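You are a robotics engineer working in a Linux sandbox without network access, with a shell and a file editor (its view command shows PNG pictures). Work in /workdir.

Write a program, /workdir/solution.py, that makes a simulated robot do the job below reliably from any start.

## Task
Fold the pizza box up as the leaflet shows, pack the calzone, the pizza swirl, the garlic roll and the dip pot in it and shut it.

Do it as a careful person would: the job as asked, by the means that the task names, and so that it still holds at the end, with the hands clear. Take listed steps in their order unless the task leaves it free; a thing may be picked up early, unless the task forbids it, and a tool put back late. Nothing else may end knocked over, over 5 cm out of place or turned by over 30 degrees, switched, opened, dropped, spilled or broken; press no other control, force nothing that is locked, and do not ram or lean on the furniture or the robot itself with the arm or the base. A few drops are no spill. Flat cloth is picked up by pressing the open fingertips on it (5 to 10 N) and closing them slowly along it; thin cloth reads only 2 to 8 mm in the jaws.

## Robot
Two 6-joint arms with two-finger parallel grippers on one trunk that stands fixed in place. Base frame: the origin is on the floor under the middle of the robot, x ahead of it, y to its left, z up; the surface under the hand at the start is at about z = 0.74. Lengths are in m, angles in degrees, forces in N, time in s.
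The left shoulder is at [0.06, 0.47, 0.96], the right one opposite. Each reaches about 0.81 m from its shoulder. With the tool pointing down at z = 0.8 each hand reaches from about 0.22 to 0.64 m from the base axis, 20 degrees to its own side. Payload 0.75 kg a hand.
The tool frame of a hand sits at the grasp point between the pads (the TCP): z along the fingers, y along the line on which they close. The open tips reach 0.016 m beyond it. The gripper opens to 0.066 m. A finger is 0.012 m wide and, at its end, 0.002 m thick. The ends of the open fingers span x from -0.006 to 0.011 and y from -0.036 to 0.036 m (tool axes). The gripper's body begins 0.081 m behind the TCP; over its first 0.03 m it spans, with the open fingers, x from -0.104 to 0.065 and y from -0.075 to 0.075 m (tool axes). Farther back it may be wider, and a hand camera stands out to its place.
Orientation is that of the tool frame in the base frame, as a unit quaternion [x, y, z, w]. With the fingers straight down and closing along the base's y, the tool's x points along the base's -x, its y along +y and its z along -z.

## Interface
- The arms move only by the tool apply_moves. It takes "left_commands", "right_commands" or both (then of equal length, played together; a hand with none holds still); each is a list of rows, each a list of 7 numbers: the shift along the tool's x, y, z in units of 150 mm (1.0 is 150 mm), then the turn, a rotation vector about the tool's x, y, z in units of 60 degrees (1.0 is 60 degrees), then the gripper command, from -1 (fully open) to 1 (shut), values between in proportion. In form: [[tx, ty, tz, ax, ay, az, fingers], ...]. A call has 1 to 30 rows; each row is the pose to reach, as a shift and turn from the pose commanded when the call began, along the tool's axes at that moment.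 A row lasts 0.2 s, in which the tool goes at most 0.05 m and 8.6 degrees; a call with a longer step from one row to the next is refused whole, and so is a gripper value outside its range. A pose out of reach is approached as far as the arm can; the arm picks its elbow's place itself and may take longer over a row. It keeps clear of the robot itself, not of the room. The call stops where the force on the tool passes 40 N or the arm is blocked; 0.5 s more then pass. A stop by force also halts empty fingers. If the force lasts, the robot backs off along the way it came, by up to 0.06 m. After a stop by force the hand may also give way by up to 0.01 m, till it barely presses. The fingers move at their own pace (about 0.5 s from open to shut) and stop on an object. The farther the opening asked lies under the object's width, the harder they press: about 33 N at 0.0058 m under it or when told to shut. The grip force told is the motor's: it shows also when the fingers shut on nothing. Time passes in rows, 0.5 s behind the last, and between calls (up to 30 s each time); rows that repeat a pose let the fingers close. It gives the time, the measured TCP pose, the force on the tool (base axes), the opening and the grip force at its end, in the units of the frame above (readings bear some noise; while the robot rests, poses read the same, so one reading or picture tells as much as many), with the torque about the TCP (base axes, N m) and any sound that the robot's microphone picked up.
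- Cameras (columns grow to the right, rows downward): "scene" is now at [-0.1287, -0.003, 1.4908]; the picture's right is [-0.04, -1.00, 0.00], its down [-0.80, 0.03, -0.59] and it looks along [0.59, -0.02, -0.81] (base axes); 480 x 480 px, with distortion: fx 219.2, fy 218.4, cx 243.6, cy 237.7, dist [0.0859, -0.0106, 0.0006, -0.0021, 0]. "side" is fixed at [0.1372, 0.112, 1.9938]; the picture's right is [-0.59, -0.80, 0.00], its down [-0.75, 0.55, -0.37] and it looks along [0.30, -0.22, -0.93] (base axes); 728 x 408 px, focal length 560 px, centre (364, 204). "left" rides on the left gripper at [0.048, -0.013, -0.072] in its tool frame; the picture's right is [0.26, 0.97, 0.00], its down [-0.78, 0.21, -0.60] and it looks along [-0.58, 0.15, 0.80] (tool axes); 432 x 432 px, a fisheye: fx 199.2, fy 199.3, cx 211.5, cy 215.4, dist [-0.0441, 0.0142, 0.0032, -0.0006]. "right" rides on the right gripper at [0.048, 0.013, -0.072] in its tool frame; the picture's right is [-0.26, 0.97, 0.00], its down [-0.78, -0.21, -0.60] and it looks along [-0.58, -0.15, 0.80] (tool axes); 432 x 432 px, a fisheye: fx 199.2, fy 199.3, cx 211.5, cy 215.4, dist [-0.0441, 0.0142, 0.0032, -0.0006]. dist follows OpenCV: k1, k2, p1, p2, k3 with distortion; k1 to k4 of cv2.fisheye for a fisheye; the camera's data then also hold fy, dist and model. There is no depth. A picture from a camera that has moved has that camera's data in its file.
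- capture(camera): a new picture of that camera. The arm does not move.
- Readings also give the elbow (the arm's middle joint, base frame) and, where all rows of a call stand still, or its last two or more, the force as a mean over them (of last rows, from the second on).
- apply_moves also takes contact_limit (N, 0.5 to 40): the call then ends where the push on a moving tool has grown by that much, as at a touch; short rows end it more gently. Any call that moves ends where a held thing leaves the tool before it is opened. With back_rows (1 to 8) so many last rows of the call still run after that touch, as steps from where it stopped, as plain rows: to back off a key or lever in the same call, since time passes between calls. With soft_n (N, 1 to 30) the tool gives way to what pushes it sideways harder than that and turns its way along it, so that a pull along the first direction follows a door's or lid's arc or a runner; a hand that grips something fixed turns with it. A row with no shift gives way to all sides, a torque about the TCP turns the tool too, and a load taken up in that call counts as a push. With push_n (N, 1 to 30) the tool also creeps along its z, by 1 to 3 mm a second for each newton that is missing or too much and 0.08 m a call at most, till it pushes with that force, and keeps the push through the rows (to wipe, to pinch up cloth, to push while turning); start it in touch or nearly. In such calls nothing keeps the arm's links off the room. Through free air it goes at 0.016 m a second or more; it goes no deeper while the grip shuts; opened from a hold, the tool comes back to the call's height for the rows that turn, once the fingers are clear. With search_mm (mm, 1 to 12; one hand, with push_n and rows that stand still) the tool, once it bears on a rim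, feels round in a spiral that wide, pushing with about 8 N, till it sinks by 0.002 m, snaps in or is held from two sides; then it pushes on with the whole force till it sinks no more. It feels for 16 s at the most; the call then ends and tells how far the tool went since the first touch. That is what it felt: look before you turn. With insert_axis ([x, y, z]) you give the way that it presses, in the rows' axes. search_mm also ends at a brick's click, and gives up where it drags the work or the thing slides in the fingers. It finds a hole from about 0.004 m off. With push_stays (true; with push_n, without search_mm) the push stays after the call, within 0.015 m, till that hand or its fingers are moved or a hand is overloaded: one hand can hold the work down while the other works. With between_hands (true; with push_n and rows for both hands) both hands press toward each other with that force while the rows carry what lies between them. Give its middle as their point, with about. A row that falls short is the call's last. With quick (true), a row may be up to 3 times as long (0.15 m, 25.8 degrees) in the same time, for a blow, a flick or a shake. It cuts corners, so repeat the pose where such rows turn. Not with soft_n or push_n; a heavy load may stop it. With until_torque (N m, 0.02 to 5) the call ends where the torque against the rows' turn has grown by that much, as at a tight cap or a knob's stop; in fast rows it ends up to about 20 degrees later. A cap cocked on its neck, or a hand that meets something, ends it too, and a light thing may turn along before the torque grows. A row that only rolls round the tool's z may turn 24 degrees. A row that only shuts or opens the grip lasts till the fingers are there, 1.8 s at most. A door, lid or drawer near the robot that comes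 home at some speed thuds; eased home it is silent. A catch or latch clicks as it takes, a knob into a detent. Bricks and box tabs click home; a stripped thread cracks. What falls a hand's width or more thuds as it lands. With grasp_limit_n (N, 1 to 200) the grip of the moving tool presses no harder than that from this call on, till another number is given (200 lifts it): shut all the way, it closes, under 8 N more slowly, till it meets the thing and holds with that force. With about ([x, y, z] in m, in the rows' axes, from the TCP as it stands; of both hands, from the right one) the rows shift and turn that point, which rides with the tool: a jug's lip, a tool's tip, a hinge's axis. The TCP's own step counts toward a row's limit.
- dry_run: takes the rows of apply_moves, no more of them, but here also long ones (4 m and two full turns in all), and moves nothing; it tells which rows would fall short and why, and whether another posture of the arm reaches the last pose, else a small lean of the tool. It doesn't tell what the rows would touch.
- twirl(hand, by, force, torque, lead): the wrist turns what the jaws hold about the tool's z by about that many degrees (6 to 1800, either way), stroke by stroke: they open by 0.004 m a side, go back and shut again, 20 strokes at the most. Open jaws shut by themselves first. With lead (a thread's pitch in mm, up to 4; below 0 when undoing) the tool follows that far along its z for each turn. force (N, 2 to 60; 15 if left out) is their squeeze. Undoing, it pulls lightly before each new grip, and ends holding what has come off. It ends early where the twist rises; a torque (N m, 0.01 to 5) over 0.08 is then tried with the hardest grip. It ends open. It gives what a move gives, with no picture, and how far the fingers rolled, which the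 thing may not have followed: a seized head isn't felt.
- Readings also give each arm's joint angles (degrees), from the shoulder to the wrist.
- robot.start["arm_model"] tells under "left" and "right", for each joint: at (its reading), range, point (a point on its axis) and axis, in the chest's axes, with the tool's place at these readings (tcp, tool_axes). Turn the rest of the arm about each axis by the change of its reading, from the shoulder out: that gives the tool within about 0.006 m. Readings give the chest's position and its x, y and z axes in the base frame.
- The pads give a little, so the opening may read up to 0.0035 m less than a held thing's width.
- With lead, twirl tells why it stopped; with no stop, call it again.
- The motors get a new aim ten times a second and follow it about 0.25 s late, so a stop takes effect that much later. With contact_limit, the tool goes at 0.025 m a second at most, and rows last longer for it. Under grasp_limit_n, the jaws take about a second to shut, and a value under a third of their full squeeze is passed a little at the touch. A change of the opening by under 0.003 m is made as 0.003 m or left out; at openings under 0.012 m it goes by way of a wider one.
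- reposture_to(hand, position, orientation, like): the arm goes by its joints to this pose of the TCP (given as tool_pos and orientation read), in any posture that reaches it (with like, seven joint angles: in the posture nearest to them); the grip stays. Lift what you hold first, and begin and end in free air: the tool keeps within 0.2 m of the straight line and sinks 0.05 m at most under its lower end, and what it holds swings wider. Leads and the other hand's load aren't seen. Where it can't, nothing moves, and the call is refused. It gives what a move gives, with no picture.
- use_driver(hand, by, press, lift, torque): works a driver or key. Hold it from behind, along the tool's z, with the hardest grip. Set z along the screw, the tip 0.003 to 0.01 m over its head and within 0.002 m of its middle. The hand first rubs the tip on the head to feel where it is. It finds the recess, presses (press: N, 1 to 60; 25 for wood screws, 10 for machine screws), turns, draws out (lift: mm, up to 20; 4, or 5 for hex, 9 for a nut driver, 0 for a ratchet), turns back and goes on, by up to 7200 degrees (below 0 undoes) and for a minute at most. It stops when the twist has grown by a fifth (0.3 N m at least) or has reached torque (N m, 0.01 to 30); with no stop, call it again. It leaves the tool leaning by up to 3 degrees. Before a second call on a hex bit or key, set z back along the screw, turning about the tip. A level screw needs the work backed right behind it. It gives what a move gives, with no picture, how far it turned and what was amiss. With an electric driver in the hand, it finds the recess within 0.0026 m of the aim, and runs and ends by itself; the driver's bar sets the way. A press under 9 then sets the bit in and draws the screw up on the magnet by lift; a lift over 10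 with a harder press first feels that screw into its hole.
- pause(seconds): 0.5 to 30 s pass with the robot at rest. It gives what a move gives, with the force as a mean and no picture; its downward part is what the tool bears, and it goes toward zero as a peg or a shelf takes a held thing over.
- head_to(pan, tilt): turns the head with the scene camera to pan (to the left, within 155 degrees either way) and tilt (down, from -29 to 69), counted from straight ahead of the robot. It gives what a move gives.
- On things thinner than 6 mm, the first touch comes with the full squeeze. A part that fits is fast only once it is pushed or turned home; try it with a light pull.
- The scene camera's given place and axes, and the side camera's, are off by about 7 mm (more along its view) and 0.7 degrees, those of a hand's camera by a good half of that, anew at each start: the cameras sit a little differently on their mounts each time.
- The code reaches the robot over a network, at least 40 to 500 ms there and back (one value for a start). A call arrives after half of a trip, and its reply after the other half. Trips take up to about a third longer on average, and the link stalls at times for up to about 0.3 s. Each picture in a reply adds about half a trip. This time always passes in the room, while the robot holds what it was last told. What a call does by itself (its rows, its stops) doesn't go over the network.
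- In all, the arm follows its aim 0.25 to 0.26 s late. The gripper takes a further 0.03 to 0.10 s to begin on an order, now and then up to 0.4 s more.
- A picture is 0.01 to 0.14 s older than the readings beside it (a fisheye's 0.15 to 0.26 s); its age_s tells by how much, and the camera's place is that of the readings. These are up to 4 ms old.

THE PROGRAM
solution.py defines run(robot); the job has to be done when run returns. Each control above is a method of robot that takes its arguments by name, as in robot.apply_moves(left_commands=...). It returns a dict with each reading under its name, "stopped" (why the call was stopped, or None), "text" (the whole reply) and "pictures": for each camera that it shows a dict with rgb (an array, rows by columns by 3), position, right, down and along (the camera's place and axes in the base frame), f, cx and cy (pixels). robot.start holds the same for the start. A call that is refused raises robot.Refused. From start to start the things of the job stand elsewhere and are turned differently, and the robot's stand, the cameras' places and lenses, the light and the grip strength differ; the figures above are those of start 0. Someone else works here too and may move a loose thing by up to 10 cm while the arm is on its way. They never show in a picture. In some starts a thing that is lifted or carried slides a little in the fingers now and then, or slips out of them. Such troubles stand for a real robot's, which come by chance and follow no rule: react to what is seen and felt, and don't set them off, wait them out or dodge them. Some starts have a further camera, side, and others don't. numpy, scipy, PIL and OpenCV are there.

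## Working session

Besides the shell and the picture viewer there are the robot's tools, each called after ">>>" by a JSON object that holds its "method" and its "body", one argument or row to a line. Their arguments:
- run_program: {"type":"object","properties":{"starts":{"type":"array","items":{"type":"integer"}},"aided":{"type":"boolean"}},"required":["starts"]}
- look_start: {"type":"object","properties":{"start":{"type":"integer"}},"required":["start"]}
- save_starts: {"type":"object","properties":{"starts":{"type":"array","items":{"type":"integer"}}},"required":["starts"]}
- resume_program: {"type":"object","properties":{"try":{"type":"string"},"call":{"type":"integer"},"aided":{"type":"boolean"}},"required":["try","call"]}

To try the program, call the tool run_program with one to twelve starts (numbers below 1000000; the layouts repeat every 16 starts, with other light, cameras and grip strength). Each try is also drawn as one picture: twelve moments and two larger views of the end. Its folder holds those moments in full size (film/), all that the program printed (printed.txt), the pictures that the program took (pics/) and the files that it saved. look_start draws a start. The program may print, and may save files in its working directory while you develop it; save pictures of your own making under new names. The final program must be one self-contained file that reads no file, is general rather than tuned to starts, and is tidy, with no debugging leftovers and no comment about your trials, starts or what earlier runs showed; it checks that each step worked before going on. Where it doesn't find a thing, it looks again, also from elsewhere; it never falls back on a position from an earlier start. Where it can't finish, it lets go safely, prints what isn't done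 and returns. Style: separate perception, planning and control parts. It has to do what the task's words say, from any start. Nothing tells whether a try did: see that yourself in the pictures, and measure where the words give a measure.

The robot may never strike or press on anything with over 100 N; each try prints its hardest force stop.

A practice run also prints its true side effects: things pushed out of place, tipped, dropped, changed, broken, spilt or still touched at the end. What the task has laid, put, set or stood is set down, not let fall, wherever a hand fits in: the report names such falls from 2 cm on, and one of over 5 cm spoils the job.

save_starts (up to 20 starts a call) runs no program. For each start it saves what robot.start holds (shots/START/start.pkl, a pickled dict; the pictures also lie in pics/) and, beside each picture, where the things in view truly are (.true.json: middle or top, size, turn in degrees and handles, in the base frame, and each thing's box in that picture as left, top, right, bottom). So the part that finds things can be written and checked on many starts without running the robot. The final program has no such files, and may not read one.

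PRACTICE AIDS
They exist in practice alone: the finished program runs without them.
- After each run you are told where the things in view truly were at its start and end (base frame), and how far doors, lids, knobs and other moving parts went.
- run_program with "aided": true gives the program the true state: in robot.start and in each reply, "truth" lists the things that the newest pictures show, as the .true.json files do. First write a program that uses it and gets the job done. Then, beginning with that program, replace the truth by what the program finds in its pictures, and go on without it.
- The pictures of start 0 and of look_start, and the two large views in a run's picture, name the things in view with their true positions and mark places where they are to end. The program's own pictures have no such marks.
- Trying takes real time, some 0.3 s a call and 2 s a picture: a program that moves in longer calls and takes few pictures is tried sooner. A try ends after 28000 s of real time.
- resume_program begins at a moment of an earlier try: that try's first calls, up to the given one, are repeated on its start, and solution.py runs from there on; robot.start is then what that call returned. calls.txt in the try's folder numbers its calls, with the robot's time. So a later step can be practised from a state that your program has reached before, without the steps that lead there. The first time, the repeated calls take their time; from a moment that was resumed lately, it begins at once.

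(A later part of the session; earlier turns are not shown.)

```bash
cd /workdir; cat src/plans.py
```

```text
from food import *

# ---------------------------------------------------------------------------
# Planning: the tool's poses in each manoeuvre
# ---------------------------------------------------------------------------

OPEN = 66.0
DOWN = np.diag([-1.0, 1.0, -1.0])
CREASE_MOMENT = 140.0
HAND = np.array([(x, y, z) for x in (-28, 28) for y in (-75, 75) for z in (-81, -125)]
                + [(-104, y, z) for y in (-22, 22) for z in (-81, -125)]
                + [(65, y, z) for y in (-20, 20) for z in (-60, -100)]
                + [(x, y, -225) for x in (-40, 40) for y in (-40, 40)], float)


def fingertip(side=0, width=0.0):
    """The end of a finger's inner face in the tool frame; side 0 is between the two."""
    return np.array([2.5, side * width / 2, 16.0])


@dataclass
class Aim:
    """A tool frame, a jaw opening, and the wrench to exert there (about the TCP, N and N m)."""

    frame: Frame
    width: float
    wrench: np.ndarray = field(default_factory=lambda: np.zeros(6))

    @staticmethod
    def tip_at(point, R, width, side=0, force=(0, 0, 0)):
        return Aim(Frame(R, point - R @ fingertip(side, width)), width).pushing(force, point)

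    def pushing(self, force, point=None):
        lever = self.frame.R @ fingertip() if point is None else point - self.frame.p
        return replace(self, wrench=self.wrench + np.r_[force, np.cross(lever / 1000, force)])

    def shifted(self, shift):
        return Aim(self.frame.shifted(shift), self.width)

    def backed(self, distance):
        return self.shifted(-distance * self.frame.R[:, 2])

    def opened(self, width):
        return Aim(self.frame, width)

    def hull(self):
        fingers = [(2.5, side * (self.width / 2 + out), z) for side in (-1, 1) for out, z in ((2, 16), (10, -10), (18, -35), (32, -60))]
        return self.frame(np.r_[fingers, HAND])

    def way_to(self, other, step, swing):
        shift, vector = other.frame.p - self.frame.p, turn_vector(other.frame.R @ self.frame.R.T)
        count = max(1, math.ceil(norm(shift) / step), math.ceil(norm(vector) / swing))
        return [Aim(Frame(turn(vector * s) @ self.frame.R, self.frame.p + shift * s),
                    self.width + (other.width - self.width) * s,
                    self.wrench + (other.wrench - self.wrench) * s)
                for s in np.arange(1, count + 1) / count]


def pointing(z, y):
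    """Tool axes with the fingers along z, closing along y."""
    z = unit(z)
    y = unit(y - z * (y @ z))
    return np.c_[np.cross(y, z), y, z]


def leaning(box, tilt, roll=0.0):
    """The tool leaning towards the box's front; unrolled, it closes across the box with its camera below."""
    return box.frame.R @ turn(-X * tilt) @ pointing(-Z, X) @ turn(Z * roll)


class Manoeuvre:
    """The poses of one piece of work on a box; `option` is one of the ways in which it can be done."""

    OPTIONS = (0,)

    def __init__(self, box, option, name=None):
        self.box, self.option, self.name = box, option, name

    def poses(self):
        """The aims that the left and the right arm pass through."""
        return [], []

    def footing(self):
        """Points that need the table under them."""
        return []

    def states(self):
        """The shapes that the box takes on the table."""
        return [self.box]


class Slide(Manoeuvre):
    """Both open fingertips of the right hand on the base, to drag the blank."""

    def aim(self):
        return Aim.tip_at(self.box.frame([0, -10, CARD]), leaning(self.box, 0, 180), OPEN)

    def hover(self):
        return self.aim().shifted(Z * 100)

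    def poses(self):
        return [], [self.aim()]


class Straddle(Manoeuvre):
    """The right hand astride a crease, slanted along it: the inner finger on the parent panel's side."""

    OPTIONS = (0, 10, -10, 20, -20)

    def __init__(self, box, option, name, along=0.0):
        super().__init__(box, option, name)
        self.crease, self.length = box.crease(name) @ Frame(p=Y * along), PANELS[name].length
        self.outer = 1 if name.startswith("near") else -1

    def orientation(self, lean):
        return self.crease.R @ turn(-Y * lean) @ turn(-X * self.option) @ pointing(-Z, self.outer * X)

    def standing(self, inside, lean, width, height=0.0, force=np.zeros(3), share=0.0):
        """The inner fingertip on the parent panel; the outer one bears a share of the force."""
        point = self.crease([-inside, 0, CARD / 2 + height])
        aim = Aim.tip_at(point, self.orientation(lean), width, -self.outer, force * (1 - share))
        return aim.pushing(force * share, aim.frame(fingertip(self.outer, width)))

    def on_flap(self, angle, radius, lean, width, side, press=0.0):
        """One fingertip on its face of the flap (side 1 is the outer one)."""
        point = self.crease(turn(-Y * angle) @ [radius, 0, -side * CARD / 2])
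        return Aim.tip_at(point, self.orientation(lean), width, side * self.outer, -Z * press)

    def gripping(self, angle, depth, lean=None, press=0.0):
        """The flap between the jaws; where the tool leans less than the flap, the jaws part just enough."""
        lean = angle - 90 if lean is None else lean
        gap = (depth + 5) * sin(angle - 90 - lean)
        aim = self.on_flap(angle, self.length - depth, lean, CARD + gap, 1, press)
        return aim if gap > 1 else replace(aim, width=0)

    def hover(self):
        return self.standing(18, 0, OPEN, 100)

    def poses(self):
        return [], [self.gripping(90, 20)]


class Handle(Straddle):
    """The grip that steadies the box while its front is folded: on the near side, leaning away from the left hand."""

    OPTIONS = (20,)

    def __init__(self, box, option=20, name="near side"):
        super().__init__(box, option, name, 58)

    def held(self, lift=0.0):
        return self.gripping(90, 20).shifted(Z * lift)


class Lever(Straddle):
    """Prising a flap off the table, with the hand square to the crease."""

    OPTIONS = (0,)
    LEANS = (0, 2.5, 5, 8, 11, 14, 18, 22, 26, 30)

    def poses(self):
        return [], [self.hover(), self.standing(18, 0, OPEN), self.standing(18, 16, 60), self.standing(18, 33, 50)]

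    def footing(self):
        return [self.crease([-18, 0, 0]), self.crease([self.length + 2, 0, 0])]


class Overfold(Straddle):
    """Folding a flap far enough past upright for it to spring back to upright."""

    DEPTH, GOAL = 14.0, 146.0

    def way(self):
        return [self.gripping(angle, self.DEPTH, min(angle - 90, 50), 15 * ((angle - 85) / (self.GOAL - 85)) ** 2)
                for angle in np.linspace(90, self.GOAL, 12)]

    def poses(self):
        return [], [self.hover(), self.gripping(80, self.DEPTH)] + self.way()[1::2]

    def footing(self):
        return [self.crease([10, 0, 0])]


class Ear(Manoeuvre):
    """The upright right hand on both faces of an ear, while the left one holds the blank down."""

    def __init__(self, box, option, name):
        super().__init__(box, option, name)
        crease = box.crease(name)
        self.up = np.sign(crease.R[2, 1])
        self.hinge, self.out = crease([0, self.up * 8.5, 0]), unit(crease.R[:, 0] * [1, 1, 0])
        self.goal = 163.0 if "front" in name else 175.0
        self.anchor = box.frame([-72 if name == "far front ear" else 72, 185, CARD])

    def aim(self, angle, width, roll=0.0, press=0.0):
        along = turn(-Z * self.up * angle) @ self.out
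        R = turn(-Z * self.up * roll) @ pointing(-Z, np.cross(along, Z))
        return Aim.tip_at(self.hinge + along * (PANELS[self.name].length - 17), R, width, force=-Z * press)

    def hold(self):
        return Aim.tip_at(self.anchor, leaning(self.box, 28), 0)

    def poses(self):
        return [self.hold()], [self.aim(angle, 0) for angle in (-40, 0, 45, 90, 135, self.goal)]

    def footing(self):
        return [self.anchor]


class Scoop(Manoeuvre):
    """The lower finger of the open left hand lifts the front, while the right hand tips the box to let it under."""

    ACROSS, LIFT = -57.0, 62.0

    def finger(self, point, tilt):
        R = leaning(self.box, tilt, -90)
        return Aim.tip_at(point, R, OPEN, int(np.sign(R[:, 1] @ self.box.frame.R[:, 1])))

    def under(self, along, height):
        return self.finger(self.box.frame([self.ACROSS, along, height]), 42)

    def behind(self, wall, tilt=42):
        return self.finger(self.box.folded(front_wall=wall).placements()["front wall"]([self.ACROSS, 132.5, 0]), tilt)

    def extent(self):
        """How far the front reaches out."""
        at, back = self.box.placements(), self.box.frame.inverse()
        return max(back(at[name]([0, end, 0]))[1] for name, end in (("wall top", 148), ("inner wall", 201)))

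    def way(self):
        """In front of the edge, under it, and on up towards the front wall."""
        edge = self.extent()
        return [self.under(edge + 21, 18), self.under(edge - 27, 16), self.under(edge - 41, min(34, edge - 128))]

    def hover(self):
        return self.under(190, 110)

    def poses(self):
        left = [self.hover(), *self.way(), self.behind(45), self.behind(90)]
        return left, [Handle(self.box).held(lift) for lift in (0, self.LIFT)]


class RollOver(Scoop):
    """One left fingertip behind the front wall and the other behind the inner wall, rolling both over the ears."""

    KEYS = [(45, 14, 30, 50, 0), (60, 14, 32, 52, 20), (75, 14, 32, 52, 50), (90, 16, 32, 50, 55), (90, 45, 32, 50, 50),
            (90, 70, 32, 42), (90, 90, 33, 25), (90, 105, 34, 10), (90, 120, 35, 0), (90, 140, 37, 0)]

    def aim(self, wall, top, radius, tilt, width=None, share=1.0):
        """Without a given width, the jaws open just so far that the outer finger backs the front wall."""
        first = min(max(top / 2, top - 10), 90)
        at = self.box.folded(front_wall=wall, wall_top=first, inner_wall=top - first).placements()
        inner, hinge = at["inner wall"]([self.ACROSS, 151.3 + radius, 0]), at["front wall"]([self.ACROSS, 96.5, 0])
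        R = leaning(self.box, tilt, -90)
        side = -int(np.sign(R[:, 1] @ self.box.frame.R[:, 1]))
        across, normal = -side * R[:, 1], at["front wall"].R[:, 2]
        push = at["inner wall"].R[:, 2] * CREASE_MOMENT / (radius + 3) * share
        if width is not None:
            return Aim.tip_at(inner, R, width, side, push)
        width = (hinge - inner) @ normal / (across @ normal)
        lever = norm(inner + across * width - hinge) if tilt > 91 - wall else 46
        lack = CREASE_MOMENT * share - np.cross(inner - hinge, push) @ self.box.frame.R[:, 0]
        return Aim.tip_at(inner, R, width, side, push).pushing(normal * max(lack, 0) / lever,
                                                               hinge + at["front wall"].R[:, 1] * lever)

    def entry(self):
        return self.aim(*self.KEYS[0]).shifted(self.box.frame.R @ [0, 38, 8])

    def hover(self):
        return self.under(150, 125)

    def poses(self):
        return [self.entry(), *[self.aim(*key) for key in self.KEYS[::2]], Seat(self.box, 0).around(10)], [Handle(self.box).held()]

    def states(self):
        return [self.box.folded(front_wall=min(self.box.angles["front wall"], 45))]


class Seat(Manoeuvre):
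    """Squeezing the rolled wall until its tabs find their slots, and pressing them in from above."""

    def around(self, width, height=9.0):
        R = leaning(self.box, 0, -90)
        side = int(np.sign(R[:, 1] @ self.box.frame.R[:, 1]))
        return Aim.tip_at(self.box.frame([Scoop.ACROSS, 99, height]), R, width, side)

    def on_top(self):
        return Aim.tip_at(self.box.frame([-20, 90, 52.5]), leaning(self.box, 0, 180), 0)

    def hover(self):
        return self.around(OPEN, 130)

    def poses(self):
        return [], [self.around(10), self.on_top()]


class LidLift(Manoeuvre):
    """The right hand on the flap, creasing the back wall, the lid and the flap, while the left one holds the base."""

    DEPTH = 18.0
    KEYS = [(0, 0, 70), (30, 8, 50), (60, 8, 25), (91, 8, 5), (91, 38, -15), (88, 22, 0), (60, 16, 45), (35, 5, 129), (46, 15, 76)]
    DWELL = (KEYS[4], KEYS[7])

    def aim(self, wall, lid, flap):
        return Straddle(self.box.folded(back_wall=wall, lid=lid), 0, "flap").gripping(flap, self.DEPTH)

    def hold(self):
        return Aim.tip_at(self.box.frame([-30, 20, CARD]), leaning(self.box, 38, -90), 0)

    def poses(self):
        return [self.hold()], [self.aim(*key) for key in self.KEYS]


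class Closing(Manoeuvre):
    """The right hand pushes the lid over and then backs the box; the left one tucks the flap in."""

    TUCK = [(70, 80), (71, 92), (72, 102), (73, 112), (77, 112), (80, 110)]

    def hold(self):
        return Aim.tip_at(self.box.frame([-35, 93, 51.5]), leaning(self.box, 38, -90), 0)

    def hover(self):
        return self.hold().backed(90)

    def on_lid(self, wall, lid):
        point = self.box.folded(back_wall=wall, lid=lid).placements()["lid"]([20, -239, 0])
        return Aim.tip_at(point, self.box.frame.R @ turn(X * np.interp(wall, [40, 90], [65, 55])) @ DOWN, 0)

    def backstop(self, gap, rise=0.0):
        return Aim.tip_at(self.box.frame([-15, -98 - gap, 40 + rise]), self.box.frame.R @ turn(X * 50) @ DOWN, 0)

    def corner(self, lid, flap, tilt=None, width=None):
        """One left fingertip on the lid and the other on the flap, or else with the given tilt and opening."""
        at = self.box.folded(back_wall=90, lid=lid, flap=flap).placements()
        upper = at["lid"]([-15, -295, 0])
        if tilt is None:
            span = (at["flap"]([-15, -350, 0]) - upper) @ self.box.frame.R
            tilt, width = atan2(-span[2], span[1]), norm(span)
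        R = leaning(self.box, tilt, -90)
        return Aim.tip_at(upper, R, width, int(np.sign(-R[:, 1] @ self.box.frame.R[:, 1])))

    def poses(self):
        left = [self.hold(), self.corner(69, 74, 8, 62).shifted(Z * 40), self.corner(73, 112), self.corner(90, 90, 8, 62)]
        return left, [self.on_lid(*key) for key in ((42, 14), (65, 14), (90, 14), (90, 68))] + [self.backstop(1), self.backstop(30, 40)]


def holding(tilt, bank=0.0):
    """The tool's frame from the foot of a piece of food, heading along x, with the fingertips just off the ground."""
    R = turn(X * bank) @ turn(-Y * tilt) @ DOWN
    lowest = min((R @ [x, y, 16])[2] for x in (-6, 11) for y in (-30, 30))
    return Frame(R, -(R @ [2.5, 0, 8]) * [1, 1, 0] + Z * (0.5 - lowest))


class Packing(Manoeuvre):
    """The left hand setting the food down; each slot has its place in the box, the tool's heading and its tilt."""

    SLOTS = {"calzone": (-38, 24, 0, 20), "pizza swirl": (35, 36, 10, 20),
             "garlic roll": (35, -30, 15, 31), "dip pot": (-32, -50, 15, 31)}

    def slot(self, food):
        across, along, heading, _ = self.SLOTS[food]
        return self.box.frame @ Frame(turn(Z * (heading - 90)), [across, along, CARD])

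    def aim(self, food, hold):
        """A hand that leans far is righted a little, to keep its camera above the other pieces."""
        excess = max(0, atan2(hold.R[0, 2], -hold.R[2, 2]) - 35)
        return Aim(self.slot(food) @ Frame(turn(Y * excess), Z * (1 + 20 * sin(excess))) @ hold, 0)

    def hover(self):
        return Aim.tip_at(self.box.frame([0, 70, 130]), leaning(self.box, 10), OPEN)

    def poses(self):
        aims = [self.aim(food, holding(slot[3])).opened(56) for food, slot in self.SLOTS.items()]
        return aims + [aim.shifted(Z * 70) for aim in aims], []


@dataclass
class Picking:
    """The left hand round a piece of food, leaning as it will in the box."""

    place: Frame
    hold: Frame
    margin: float = 0.0

    def aim(self):
        return Aim(self.place @ self.hold, OPEN)

    def hover(self):
        return self.aim().backed(70).shifted(Z * 20)


# ---------------------------------------------------------------------------
# Planning: where on the table a manoeuvre is done
# ---------------------------------------------------------------------------


class Planner:
    """Rates places for the box, given as rows of x, y and yaw, by the least margin in millimetres that they leave."""

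    AMPLE = 25.0

    def __init__(self, room, shoulders):
        self.room, self.shoulders = room, shoulders

    @staticmethod
    def carried(points, places, anchored=True):
        """Points of a box at the origin, for the box at each place."""
        points, angle = np.reshape(points, (-1, 3)), np.radians(places[:, 2:])
        x = np.cos(angle) * points[:, 0] - np.sin(angle) * points[:, 1] + places[:, :1] * anchored
        y = np.sin(angle) * points[:, 0] + np.cos(angle) * points[:, 1] + places[:, 1:2] * anchored
        return np.stack([x, y, np.broadcast_to(points[:, 2], x.shape)], -1)

    @staticmethod
    def reach(shoulder, wrists, fingers, jaws):
        """The margin to the stretched and the folded arm and to the wrist's limits; `jaws` is None if they may flip."""
        def dot(a, b):
            return (a * b).sum(-1)

        def angle(a, b, axis):
            return np.abs(np.degrees(np.arctan2(dot(np.cross(a, b), axis), dot(a, b))))

        away = wrists - shoulder
        level, distance = np.hypot(away[..., 0], away[..., 1]), np.linalg.norm(away, axis=-1)
        slope = link_slopes(away)[1]
        forearm = away * [1, 1, 0] * (np.cos(slope) / level)[..., None] + Z * np.sin(slope)[..., None]
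        bend, pitch = np.degrees(np.arccos(np.clip(dot(forearm, fingers), -1, 1))), np.cross(forearm, fingers)
        margins = [585 - distance, distance - 230, 3 * (bend - 7), 3 * (126 - bend), 150 - angle(np.cross(Z, away), pitch, forearm)]
        return np.minimum.reduce(margins + ([] if jaws is None else [2 * (170 - angle(pitch, jaws, fingers))]))

    def clearance(self, points):
        """The margin to the room; a lack of it weighs much more than one of reach."""
        clearance = self.room.clearance(points)
        return 5 + np.minimum(clearance, 5 * clearance)

    def parts(self, manoeuvre, places):
        corners = [frame(np.c_[PANELS[name].outline, np.zeros(len(PANELS[name].outline))])
                   for box in manoeuvre.states() for name, frame in box.placements().items()]
        footing = manoeuvre.footing() + [manoeuvre.box.frame([x, y, 0]) for x in (-70, 70) for y in (-140, 70)]
        parts = [self.clearance(self.carried(np.vstack(corners), places)), self.room.support(self.carried(footing, places)) + 10]
        for shoulder, aims in zip(self.shoulders, manoeuvre.poses()):
            if aims:
                parts.append(self.clearance(self.carried([aim.hull() for aim in aims], places)))
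                fingers, jaws = (self.carried([aim.frame.R[:, i] for aim in aims], places, False) for i in (2, 1))
                wrists = self.carried([aim.backed(WRIST).frame.p for aim in aims], places)
                parts.append(self.reach(shoulder, wrists, fingers, None if isinstance(manoeuvre, Ear) else jaws))
        return np.array([part.min(1) for part in parts])

    def margins(self, kind, name, box, places):
        """For each option of a kind of manoeuvre, the margin at each place."""
        origin = replace(box, frame=Frame(p=Z * TABLE))
        return np.array([self.parts(kind(origin, option, name), places).min(0) for option in kind.OPTIONS])

    def rate(self, work, box, places):
        return np.min([self.margins(kind, name, box, places).max(0) for kind, name in work], 0)

    def manoeuvre(self, kind, name, box):
        """The manoeuvre for the box where it is, with the first option that leaves ample margin, or the best."""
        margins = self.margins(kind, name, box, box.place[None])[:, 0]
        return kind(box, kind.OPTIONS[np.minimum(margins, self.AMPLE).argmax()], name)

    def best_place(self, work, box, may_turn=True):
        """The box at the best place for a list of manoeuvres, and the margin there."""
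        yaws = np.arange(-36, 37, 6) if may_turn else [box.yaw]
        places = np.stack(np.meshgrid(np.arange(240, 501, 20), np.arange(-380, -39, 20), yaws), -1).reshape(-1, 3)
        for steps in ([7, 7, 2 * may_turn], None):
            margins = self.rate(work, box, places)
            merit = np.minimum(margins, 1.8 * self.AMPLE) - np.linalg.norm((places - box.place) * [1, 1, 3], axis=1) / 25
            best = merit.argmax()
            if steps:
                places = places[best] + steps * np.stack(np.meshgrid(*[np.arange(-2, 3)] * 3), -1).reshape(-1, 3)
        return box.at(places[best]), margins[best]

    @staticmethod
    def above(points, things, radius):
        """How far points stay beside or above upright cylinders with these tops."""
        apart = points[..., None, :] - things
        return np.maximum(np.hypot(apart[..., 0], apart[..., 1]) - radius, apart[..., 2]).min(-1)

    def headroom(self, aims, box):
        """For each aim, how far the hand stays from the room and above the box."""
        hulls, rim = np.array([aim.hull() for aim in aims]), placed(box, Edges.PANEL[::3], Edges.POINT[::3])
        return np.minimum(self.above(hulls, rim, 35), self.room.clearance(hulls)).min(-1)

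    def picking(self, food, places, box):
        """The way to take a piece of food that is in reach and clear of the platform, the box and the other pieces."""
        place, shoulder, least = places[food], self.shoulders[0], Packing.SLOTS[food][3]
        heading = atan2(*(place.p - shoulder)[1::-1])
        if food == "calzone":
            heading += (place.yaw - heading + 90) % 180 - 90
        rim = placed(box, Edges.PANEL[::3], Edges.POINT[::3])
        others = np.array([Z * -1e3] + [other.p + Z * 24 for name, other in places.items() if name != food])

        def plan(swing, tilt, bank):
            picking = Picking(Frame(turn(Z * (heading + swing)), place.p), holding(tilt, bank))
            aims = picking.aim(), picking.hover()
            hull, axes = aims[0].hull(), np.array([aim.frame.R for aim in aims])
            reach = self.reach(shoulder, np.array([aim.backed(WRIST).frame.p for aim in aims]), axes[..., 2], axes[..., 1])
            margins = [reach, self.room.surroundings(hull) + 5, self.above(hull, others, 25), self.above(hull, rim, 8), [10]]
            return replace(picking, margin=np.concatenate(margins).min() - 0.05 * abs(swing) - 0.1 * (tilt - least) + 0.25 * bank)

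        swings = (0, -10, 10) if food == "calzone" else range(-60, 61, 15)
        options = product(swings, range(least, 48, 3), (0, -6, -12, -18))
        return max((plan(*option) for option in options), key=lambda picking: picking.margin)


def overviews(arm, box, name):
    """Aims high above a crease, from which the hand's camera looks both ways along it."""
    crease = box.crease(name)
    away = (crease([25, 0, 0]) - arm.shoulder) * [1, 1, 0]
    point = (arm.shoulder + away * min(1, 540 / norm(away))) * [1, 1, 0] + Z * (TABLE + 190)
    found = []
    for heading in (90, 270):
        for offset in (0, 20, -20):
            aim = Aim(Frame(turn(Z * (crease.yaw + heading + offset)) @ DOWN, point), OPEN)
            q = arm.posture(aim.frame)
            if q is not None and abs(q[5]) < 170:
                found.append((-abs(q[5] - arm.wanted[5]), aim))
                break
    return [aim for _, aim in sorted(found, key=lambda item: item[0])]


def lookout(arm, point):
    """An aim from which the hand's camera looks down on a point, or as near to that as the arm reaches."""
    away = (point - arm.shoulder) * [1, 1, 0]
    over = (arm.shoulder + unit(away) * np.clip(norm(away) - 10, 260, 545)) * [1, 1, 0] + Z * (TABLE + 155)
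    return Aim(Frame(turn(Z * atan2(away[1], away[0])) @ DOWN, over), OPEN)


def calibration_poses(arm, blank, room, count=10):
    """Tool frames from which a hand's camera sees the blank, in postures as unlike each other as can be."""
    random, found = np.random.default_rng(1), []
    along, lean = ((-220, 60), (-30, 30)) if arm.name == "right" else ((-40, 100), (-50, 5))
    for _ in range(20000):
        target = blank.frame([random.uniform(-30, 30), random.uniform(*along), 0])
        R = turn(X * random.uniform(*lean)) @ turn(Y * random.uniform(-30, 25)) @ turn(Z * random.uniform(-150, 150)) @ DOWN
        sight = R @ arm.seat.R[:, 2]
        aim = Aim(Frame(R, target + sight / sight[2] * random.uniform(200, 260) - R @ arm.seat.p), OPEN)
        if (sight[2] < -0.6 and aim.hull()[:, 2].min() > TABLE + 105 and room.clearance(aim.hull()).min() > 60
                and 270 < norm(aim.backed(WRIST).frame.p - arm.shoulder) < 560):
            q = arm.posture(aim.frame)
            if q is not None and 18 < q[4] < 115 and abs(q[3]) < 90 and abs(q[5]) < 160:
                found.append((q, aim))
        if len(found) == 120:
            break
    if len(found) < count:
        raise Failure(f"the {arm.name} hand cannot look at the blank")
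    postures, chosen = np.array([q for q, _ in found]) / [15, 15, 20, 25, 20, 60], [0]
    while len(chosen) < count:
        chosen.append(int(np.linalg.norm(postures[:, None] - postures[chosen], axis=2).min(1).argmax()))
    return [found[i][1] for i in sorted(chosen, key=lambda i: postures[i, 5])]
```

```bash
cd /workdir; cat src/devjob.py src/harness.py dev/evaltrack.py dev/showtrack.py dev/data.py; cat /tmp/ed.py
```

```text
from job import *
from aided import *
import traceback
class Dev(Job):
    def note(self,*a):
        with open('detail.txt','a') as f: print('%d t%.0f'%(self.robot.calls,self.robot.clock),*a,file=f)
    def keep(self,kind,*data):
        with open('data.pkl','ab') as f: pickle.dump((kind,self.robot.calls,*data),f)
    def look(self,views):
        t=truebox(self.robot); cr=[n for k in self.box.unsure for n in(CURL if k=='curl' else[k])]; before=self.box
        self.keep('look',[(v.picture,v.frame) for v in views],self.box,t)
        super().look(views)
        e=self.box.place-t.place; e[2]=(e[2]+180)%360-180
        bad=norm(e*[1,1,3])>14 or any(abs(self.box.angles[n]-t.angles[n])>14 for n in cr)
        self.note('look',len(views),'at',t.place,'moved',t.place-before.place,'err',e,*['%s %.0f(%+.0f)'%(SHORT[TN.get(n,n)],t.angles[n],self.box.angles[n]-t.angles[n]) for n in cr],'BAD'*bad)
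    def see_food(self,view,middle,reach):
        T={n:self.robot.truth[n] for n in FOODS if n in self.robot.truth}
        P={n:Frame(turn(Z*t['yaw']),[1000*t['centre'][0],1000*t['centre'][1],1000*t['foot_top_z'][0]]) for n,t in T.items()}
        self.keep('foods',view.picture,view.frame,middle,reach,self.room,self.box,P,T)
        seen=super().see_food(view,middle,reach)
        self.note('foods',*['%s %s e%.0f'%(n[:3],p.p.round(),norm(p.p-P[n].p) if n in P else -1) for n,p in seen.items()]); return seen
    def carry_food(self,plan,goal):
        r=super().carry_food(plan,goal)
        if not r: print('LOST',self.robot.calls)
        return r
    def lever(self,plan):
        a=truebox(self.robot); c=self.robot.calls
        try: super().lever(plan)
        finally:
            b=truebox(self.robot); top=max([0]+[t.get('now',0) for cc,n,k,r in self.robot.log if cc>c for t in r.get('truth') or [] if t['name'].endswith(TN[plan.name])])
            self.note('lever from %d %s %.0f>%.0f>%.0f'%(c,SHORT[TN[plan.name]],a.angles[plan.name],top,b.angles[plan.name]),'d %.0f %.0f %.0f'%tuple(b.place-a.place))
    def station(self,work):
        g=self.better_place(work)
        if g is not None: self.note('station',work[0][0].__name__,self.box.place,'->',g.place)
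        super().station(work)
def drive(robot,resume=None,until=99,cls=Dev,fresh=False,step=None,tries=3):
    spy=Spy(robot)
    if resume: job,first=restore(spy,'/workdir/runs/'+resume); job.__class__=cls
    else: job,first=cls(spy),0
    if fresh:
        spy.calls=fresh
        for a in job.arms: a.reply=robot.start; a.restart(a.width)
        job.box=truebox(spy)
    job.food=getattr(job,'food',{})
    for a in job.arms: a.adrift=getattr(a,'adrift',False)
    if step is not None: first=step
    try:
        for k,(label,step) in enumerate(job.steps()):
            if k<first: continue
            if k>=until: break
            for attempt in range(tries):
                try: step(); break
                except Failure as e:
                    where=[f.name for f in traceback.extract_tb(e.__traceback__)][1:4]
                    job.note('FAIL',label,e,where,spy.state()); print('FAIL',label,spy.calls,str(e)[:70],where[-1])
                    job.clear()
                    if attempt==tries-1: return
            job.note(spy.state()); job.note('done',label); checkpoint(spy,(job,k+1),str(k+1))
            if k==0 and not resume: job.keep('room',job.room,job.box,job.eye,job.scene().picture); checkpoint(spy,(job,k+1),str(k+1))
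        else: job.clear()
    except Exception: print(traceback.format_exc()[-900:])
    finally:
        spy._w=[]; spy.show('END '+label)
        spy.log=[(c,n,k,{a:b for a,b in r.items() if a not in('pictures','arm_model')}) for c,n,k,r in spy.log]; spy.save()
import pickle, time, os, sys
from geometry import *
np.set_printoptions(precision=1,suppress=True,linewidth=200)
CAL={9:dict(right=([-0.54,-0.44,0.73,1.77,-0.61,-4.25],[-8.59,-4.99,6.49,-0.28,-0.01,-0.03]),left=([-0.53,-0.06,0.13,0.78,0.65,1.22],[5.79,0.39,-4.85,-0.53,-0.04,-0.1])),
     3:dict(right=([0.63,0.14,0.25,-1.82,-0.63,4.88],[4.2,0.44,-6.61,0.12,-0.7,0.15]),left=([1.49,0.87,-0.95,-3.57,-0.87,-0.87],[3.47,1.76,-4.98,-0.38,0.15,0.3]))}
SHORT={'right side':'nS','left side':'fS','right front ear':'nFE','left front ear':'fFE','right back ear':'nBE','left back ear':'fBE','front wall':'FW','wall top':'WT','inner wall':'IW','back wall':'BW','lid':'LID','right lid wing':'nW','left lid wing':'fW','lid flap':'FL'}
class Spy:
    def __init__(s,robot,calls=0):
        s.r=robot; s.start=robot.start; s.Refused=robot.Refused; s.calls=calls; s.truth={}; s.log=[]; s.t0=time.time(); s.clock=0; s.note('start',{},robot.start)
    def note(s,name,kw,r):
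        for t in r.get('truth') or []: s.truth[t['name'].replace('pizza box ','')]=t
        s.clock=r.get('clock',s.clock); s.log.append((s.calls,name,kw,r))
        L=['STOP '+r['stopped'][:110]] if r.get('stopped') else []
        L+=['TEXT '+l[:110] for l in r.get('text','').split('\n') if any(k in l for k in('sound','heard','short','clear of'))]
        for l in L: print(s.calls,l,file=open('detail.txt','a'))
    def __getattr__(s,name):
        if name.startswith('_'): raise AttributeError(name)
        def f(**kw):
            r=getattr(s.r,name)(**kw); s.calls+=1; s.note(name,kw,r); return r
        return f
    def state(s):
        t=s.truth.get('pizza box')
        if not t: return ''
        return ' '.join('%s=%.0f'%(SHORT.get(n,n),t['now']) for n,t in s.truth.items() if 'now' in t and abs(t['now'])>0.9)+' box %d %d %d yaw %d tilt %d'%(*[round(1000*v) for v in t['centre']],(t['yaw']+360)%360-180,t['tilt'])
    def show(s,tag,a=None):
        x=''
        if a: f=a.frame; x='%s e%s r%s F%s w%.1f/%.0f'%(a.name[0],f.p-a.aim.frame.p,turn_vector(f.R@a.aim.frame.R.T),np.round(a.force).astype(int),a.width,a.sensed('finger_force'))
        st=s.state(); w=st.split(' box ')[0].split(); new=[k for k in w if k not in getattr(s,'_w',[])]; s._w=w
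        print('%d t%.0f %s'%(s.calls,s.clock,tag),x,'|',' '.join(new),'box',st.split(' box ')[-1])
    def save(s):
        pickle.dump(s.log,open('log.pkl','wb')); print('wall',round(time.time()-s.t0))
class P(pickle.Pickler):
    def persistent_id(s,o): return 'robot' if isinstance(o,Spy) else None
class U(pickle.Unpickler):
    def persistent_load(s,i): return s.spy
def checkpoint(spy,job,name):
    P(open(f'ck_{name}.pkl','wb')).dump((spy.calls,spy.truth,job))
def restore(spy,path):
    u=U(open(path,'rb')); u.spy=spy; spy.calls,truth,job=u.load(); spy.truth={**truth,**spy.truth}; return job
import os; os.environ['OMP_NUM_THREADS']=os.environ['OPENBLAS_NUM_THREADS']='1'
import sys; sys.path.insert(0,'/workdir/dev')
from data import *
from multiprocessing import Pool
cv2.setNumThreads(1)
def views_of(d):
    V=[View(*x) for x in d[2]]
    if len(V)==3:
        name=[n for n in d[3].unsure if n in PANELS and 'ear' not in n]
        ax=d[3].frame.R[:,0] if any(k in ' '.join(name) for k in('front wall','flap')) and not any('side' in n or 'wing' in n for n in name) else d[3].frame.R[:,1]
        V=sorted(V,key=lambda v:-abs(v.frame.R[:,2]@ax))[:2]
    return V
def one(x):
    run,d=x; call,prior,t=d[1],d[3],d[4]; V=views_of(d); t0=time.time()
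    b=track(prior,V); dt=time.time()-t0
    if b is None: return run,call,None,dt
    foot=t.frame.inverse()(V[0].frame.p); foot=np.array([np.clip(foot[0],-90,90),np.clip(foot[1],-330,100),0])
    e=b.frame(foot)-t.frame(foot); cr=list(prior.unsure)
    tt=replace(prior,frame=t.frame,angles={**prior.angles,**{n:t.angles[n] for k in cr for n in(CURL if k=='curl' else[k])}},unsure={})
    return run,call,dict(box=b,true=tt,e=e[:2],yaw=b.yaw-t.yaw,ang={n:(b.angle(n),t.angle(n)) for n in cr},sup=support(b,V),m=merit(b,V,cr+list(CURL)*("curl" in cr)),mt=merit(refine(tt,V,cr,(3,2,1.5)),V,cr+list(CURL)*("curl" in cr)),n=len(V)),dt
def report(out):
    A={}; nb=0
    for run in sorted({o[0] for o in out}):
        O=[o for o in out if o[0]==run]; E=np.array([[*r['e'],r['yaw'],r['sup'][1],r['sup'][0]] for _,_,r,_ in O if r]); med=np.median(E,0)
        print(run,len(O),'med',med.round(2).tolist(),'p90',np.percentile(np.abs(E-med)[:,:3],90,0).round(1).tolist(),'share min %.2f count min %d'%(E[:,3].min(),E[:,4].min()))
        for _,call,r,dt in O:
            if r is None: print('  ',call,'None'); continue
            for n,(a,t) in r['ang'].items(): A.setdefault(n.split()[-1],[]).append(a-t)
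            off={n:v for n,v in r['ang'].items() if abs(v[0]-v[1])>(12 if n=='curl' or 'ear' in n else 6)}
            if norm(r['e']-med[:2])>4.5 or abs(r['yaw']-med[2])>1.5 or off:
                nb+=1
                if nb<40: print('  ',call,r['n'],r['e'],'yaw %.1f'%r['yaw'],' '.join('%s %.0f/%.0f'%(n,*v) for n,v in off.items()),'sup %d %.2f'%r['sup'],'m %.0f/%.0f'%(r['m'],r['mt']))
    print(len(out),"bad",nb,{n:np.percentile(v,[5,50,95]).round().astype(int).tolist() for n,v in A.items()},'t %.1f'%np.mean([o[3] for o in out]))
if __name__=='__main__':
    runs=[r.split('/')[-1] for a in sys.argv[1:] for r in sorted(glob.glob('/workdir/runs/'+a+'*'))]; X=[(r,d) for r in runs for d in load(r,'look')]
    with Pool(2) as p: out=p.map(one,X,1)
    pickle.dump(out,open('/tmp/track.pkl','wb')); report(out)
import sys; sys.path.insert(0,'/workdir/dev')
from evaltrack import *
out={(r,c):x for r,c,x,_ in pickle.load(open('/tmp/track.pkl','rb'))}; ims=[]
for a in sys.argv[1:]:
    r,c=a.split(':'); r=glob.glob('/workdir/runs/'+r.replace('_','_start'))[0].split('/')[-1]; d=[d for d in load(r,'look') if d[1]==int(c)][0]; x=out.get((r,int(c)))
    for v in views_of(d): ims.append(overlay(v,x['box'] if x else d[3],1.25,label=a,box2=x['true'] if x else d[4]))
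sheet(ims,'/tmp/m.png',min(3,len(ims)) if len(ims)!=4 else 2)
import sys,pickle,glob; sys.path.insert(0,'/workdir/src')
from devjob import *
from PIL import Image, ImageDraw
def load(run,kind=None):
    out=[]
    with open(f'/workdir/runs/{run}/data.pkl','rb') as f:
        while True:
            try: out.append(pickle.load(f))
            except EOFError: break
    return [d for d in out if kind in(None,d[0])]
def overlay(view,box,scale=1.5,panels=PANELS,label='',colour=(255,0,0),box2=None):
    im=Image.fromarray(np.uint8(view.rgb)); im=im.resize((int(im.width*scale),int(im.height*scale)),Image.LANCZOS); d=ImageDraw.Draw(im)
    for b,c in((box2,(0,200,0)),(box,colour)):
        if b is None: continue
        e=Edges(b,view); p=(view.project(e.points(b))+.5)*scale-.5
        for (x,y),cut in zip(p,e.either==0): d.point((x,y),fill=c if cut else (0,80,255)); d.point((x+1,y),fill=c if cut else (0,80,255))
    d.text((3,3),label,fill=(255,255,0)); return im
def sheet(ims,out,cols=3):
    w,h=ims[0].size; W=Image.new('RGB',(w*cols,h*((len(ims)+cols-1)//cols)))
    for k,im in enumerate(ims): W.paste(im,((k%cols)*w,(k//cols)*h))
    W.save(out)
def sub(f,a,b,n=1):
    f='/workdir/src/'+f; s=open(f).read(); assert s.count(a)>=1,(f,a); open(f,'w').write(s.replace(a,b) if n==0 else s.replace(a,b,n))
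def between(f,a,b,new):
    f='/workdir/src/'+f; s=open(f).read(); i=s.index(a); j=s.index(b,i) if b else len(s); open(f,'w').write(s[:i]+new+s[j:])
```

```bash
cd /workdir; awk '$1>=700' runs/066_start10/detail.txt | cut -c1-220 | head -60; cat dev/log.py
```

```text
710 t1202 look 1 at [ 377.  -259.     4.1] moved [3.  1.  0.1] err [-1.5 -5.3 -0.8] 
735 t1252 look 2 at [ 377.  -262.     3.8] moved [1.5 2.3 0.5] err [-2.9 -1.5 -0.2] FW 40(-10) WT 1(+13) IW 1(+13) 
738 t1259 look 1 at [ 377.  -262.     3.8] moved [2.9 1.5 0.2] err [-2.9 -3.8 -1.3] 
738 t1259 station Handle [ 374.1 -265.8    2.5] -> [ 387. -394.    4.]
741 t1263 look 1 at [ 377.  -262.     3.8] moved [2.9 3.8 1.3] err [-3.9 -2.3 -0.6] 
756 t1284 look 1 at [ 390.  -393.     4.7] moved [3.  1.  0.7] err [-5.4 -4.2 -1.4] 
770 t1304 look 1 at [ 368. -232.    4.] moved [1. 2. 0.] err [-1.3  0.4 -0.4] 
796 t1354 look 2 at [ 369. -232.    5.] moved [ 2.3 -0.4  1.4] err [-2.9 -1.  -0.4] FW 37(-10) WT 1(+14) IW 1(+14) 
799 t1361 look 1 at [ 369. -232.    5.] moved [2.9 1.  0.4] err [-2.6 -3.4 -1.2] 
811 t1378 look 1 at [ 367. -235.    4.] moved [0.6 0.4 0.2] err [-1.4  0.4 -0.9] 
837 t1428 look 2 at [ 368.  -233.     4.4] moved [2.4 1.6 1.3] err [-0.7 -1.7 -0.6] FW 40(+3) WT 1(+2) IW 1(+2) 
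840 t1435 look 1 at [ 368.  -233.     4.4] moved [0.7 1.7 0.6] err [-2.  -3.2 -0.9] 
853 t1453 look 1 at [ 329. -145.   -4.] moved [ 2.  1. -0.] err [-0.8 -0.6 -1. ] 
891 t1518 look 1 at [ 327.  -141.    -2.8] moved [-1.2  4.6  2.2] err [-0.5 -3.2 -0.8] 
913 t1560 look 1 at [ 328.  -128.    -2.8] moved [ 1.5 16.2  0.8] err [-0.2 -3.3 -0.9] 
935 t1600 look 1 at [ 326.  -106.    -5.3] moved [-1.8 25.3 -1.6] err [ 1.2 -5.4 -0.7] 
935 t1600 station Seat [ 327.2 -111.4   -6.1] -> [ 340. -286.   -4.]
942 t1612 FAIL lock the front wall the box is not where it was ['fold_front', 'approach', 'station'] fS=87 FW=32 nS=85 BW=1 fFE=88 nFE=-23 nBE=83 fBE=85 box 326 -106 745 yaw -5 tilt 2
942 t1612 station Seat [ 330.  -109.6   -6.4] -> [ 340. -286.   -4.]
949 t1624 FAIL lock the front wall the box is not where it was ['fold_front', 'approach', 'station'] fS=87 FW=32 nS=85 BW=1 fFE=88 nFE=-23 nBE=83 fBE=85 box 326 -106 745 yaw -5 tilt 2
949 t1624 station Seat [ 329.6 -109.4   -6.2] -> [ 340. -286.   -4.]
956 t1636 FAIL lock the front wall the box is not where it was ['fold_front', 'approach', 'station'] fS=87 FW=32 nS=85 BW=1 fFE=88 nFE=-23 nBE=83 fBE=85 box 326 -106 745 yaw -5 tilt 2
import sys,pickle; sys.path.insert(0,'/workdir/src')
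from harness import *
run,a,b=sys.argv[1],int(sys.argv[2]),int(sys.argv[3]); keys=sys.argv[4].split(',') if len(sys.argv)>4 else None
log=pickle.load(open(f'/workdir/runs/{run}/log.pkl','rb')); T={}; last={}; C={}
def rd(r,h): return Frame(Rotation.from_quat(r[h+'_orientation']).as_matrix(),1000*np.array(r[h+'_tool_pos']))
for c,n,k,r in log:
    for t in r.get('truth') or []: T[SHORT.get(t['name'].replace('pizza box ',''),t['name'])]=t
    for h in('left','right'):
        if h not in C: C[h]=rd(r,h)
        if h+'_commands' in k: w=np.array(k[h+'_commands'][-1]); C[h]=rd(r,h) if r.get('stopped') else C[h]@Frame(turn(60*w[3:6]),150*w[:3])
    if not a<=c<=b or n=='capture':continue
    h='left' if 'left_commands' in k else 'right' if 'right_commands' in k else None
    s=''
    if h:
        p=1000*np.array(r[h+'_tool_pos']); s='%s%d %d,%d,%d F%s w%.0f/%.0f'%(h[0],len(k[h+'_commands']),p[0],p[1],p[2]-740,','.join('%.0f'%v for v in r.get(h+'_mean force',r[h+'_ft_force'])),1000*r[h+'_grip_width'],r[h+'_finger_force'])
        s+=' c%d,%d,%d'%tuple(np.round(C[h].p-p))
    else: s=n+str(k.get('seconds',''))
    cur={q:round(t['now']) for q,t in T.items() if 'now' in t and (not keys or q in keys)}; t=T['pizza box']; cur['box']='%d,%d,%d,y%d,t%d'%(*[round(1000*v) for v in t['centre']],(t['yaw']+360)%360-180,t['tilt'])
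    print(c,s,*['%s=%s'%(q,v) for q,v in cur.items() if last.get(q,0)!=v],'STOP' if r.get('stopped') else ''); last=cur
```

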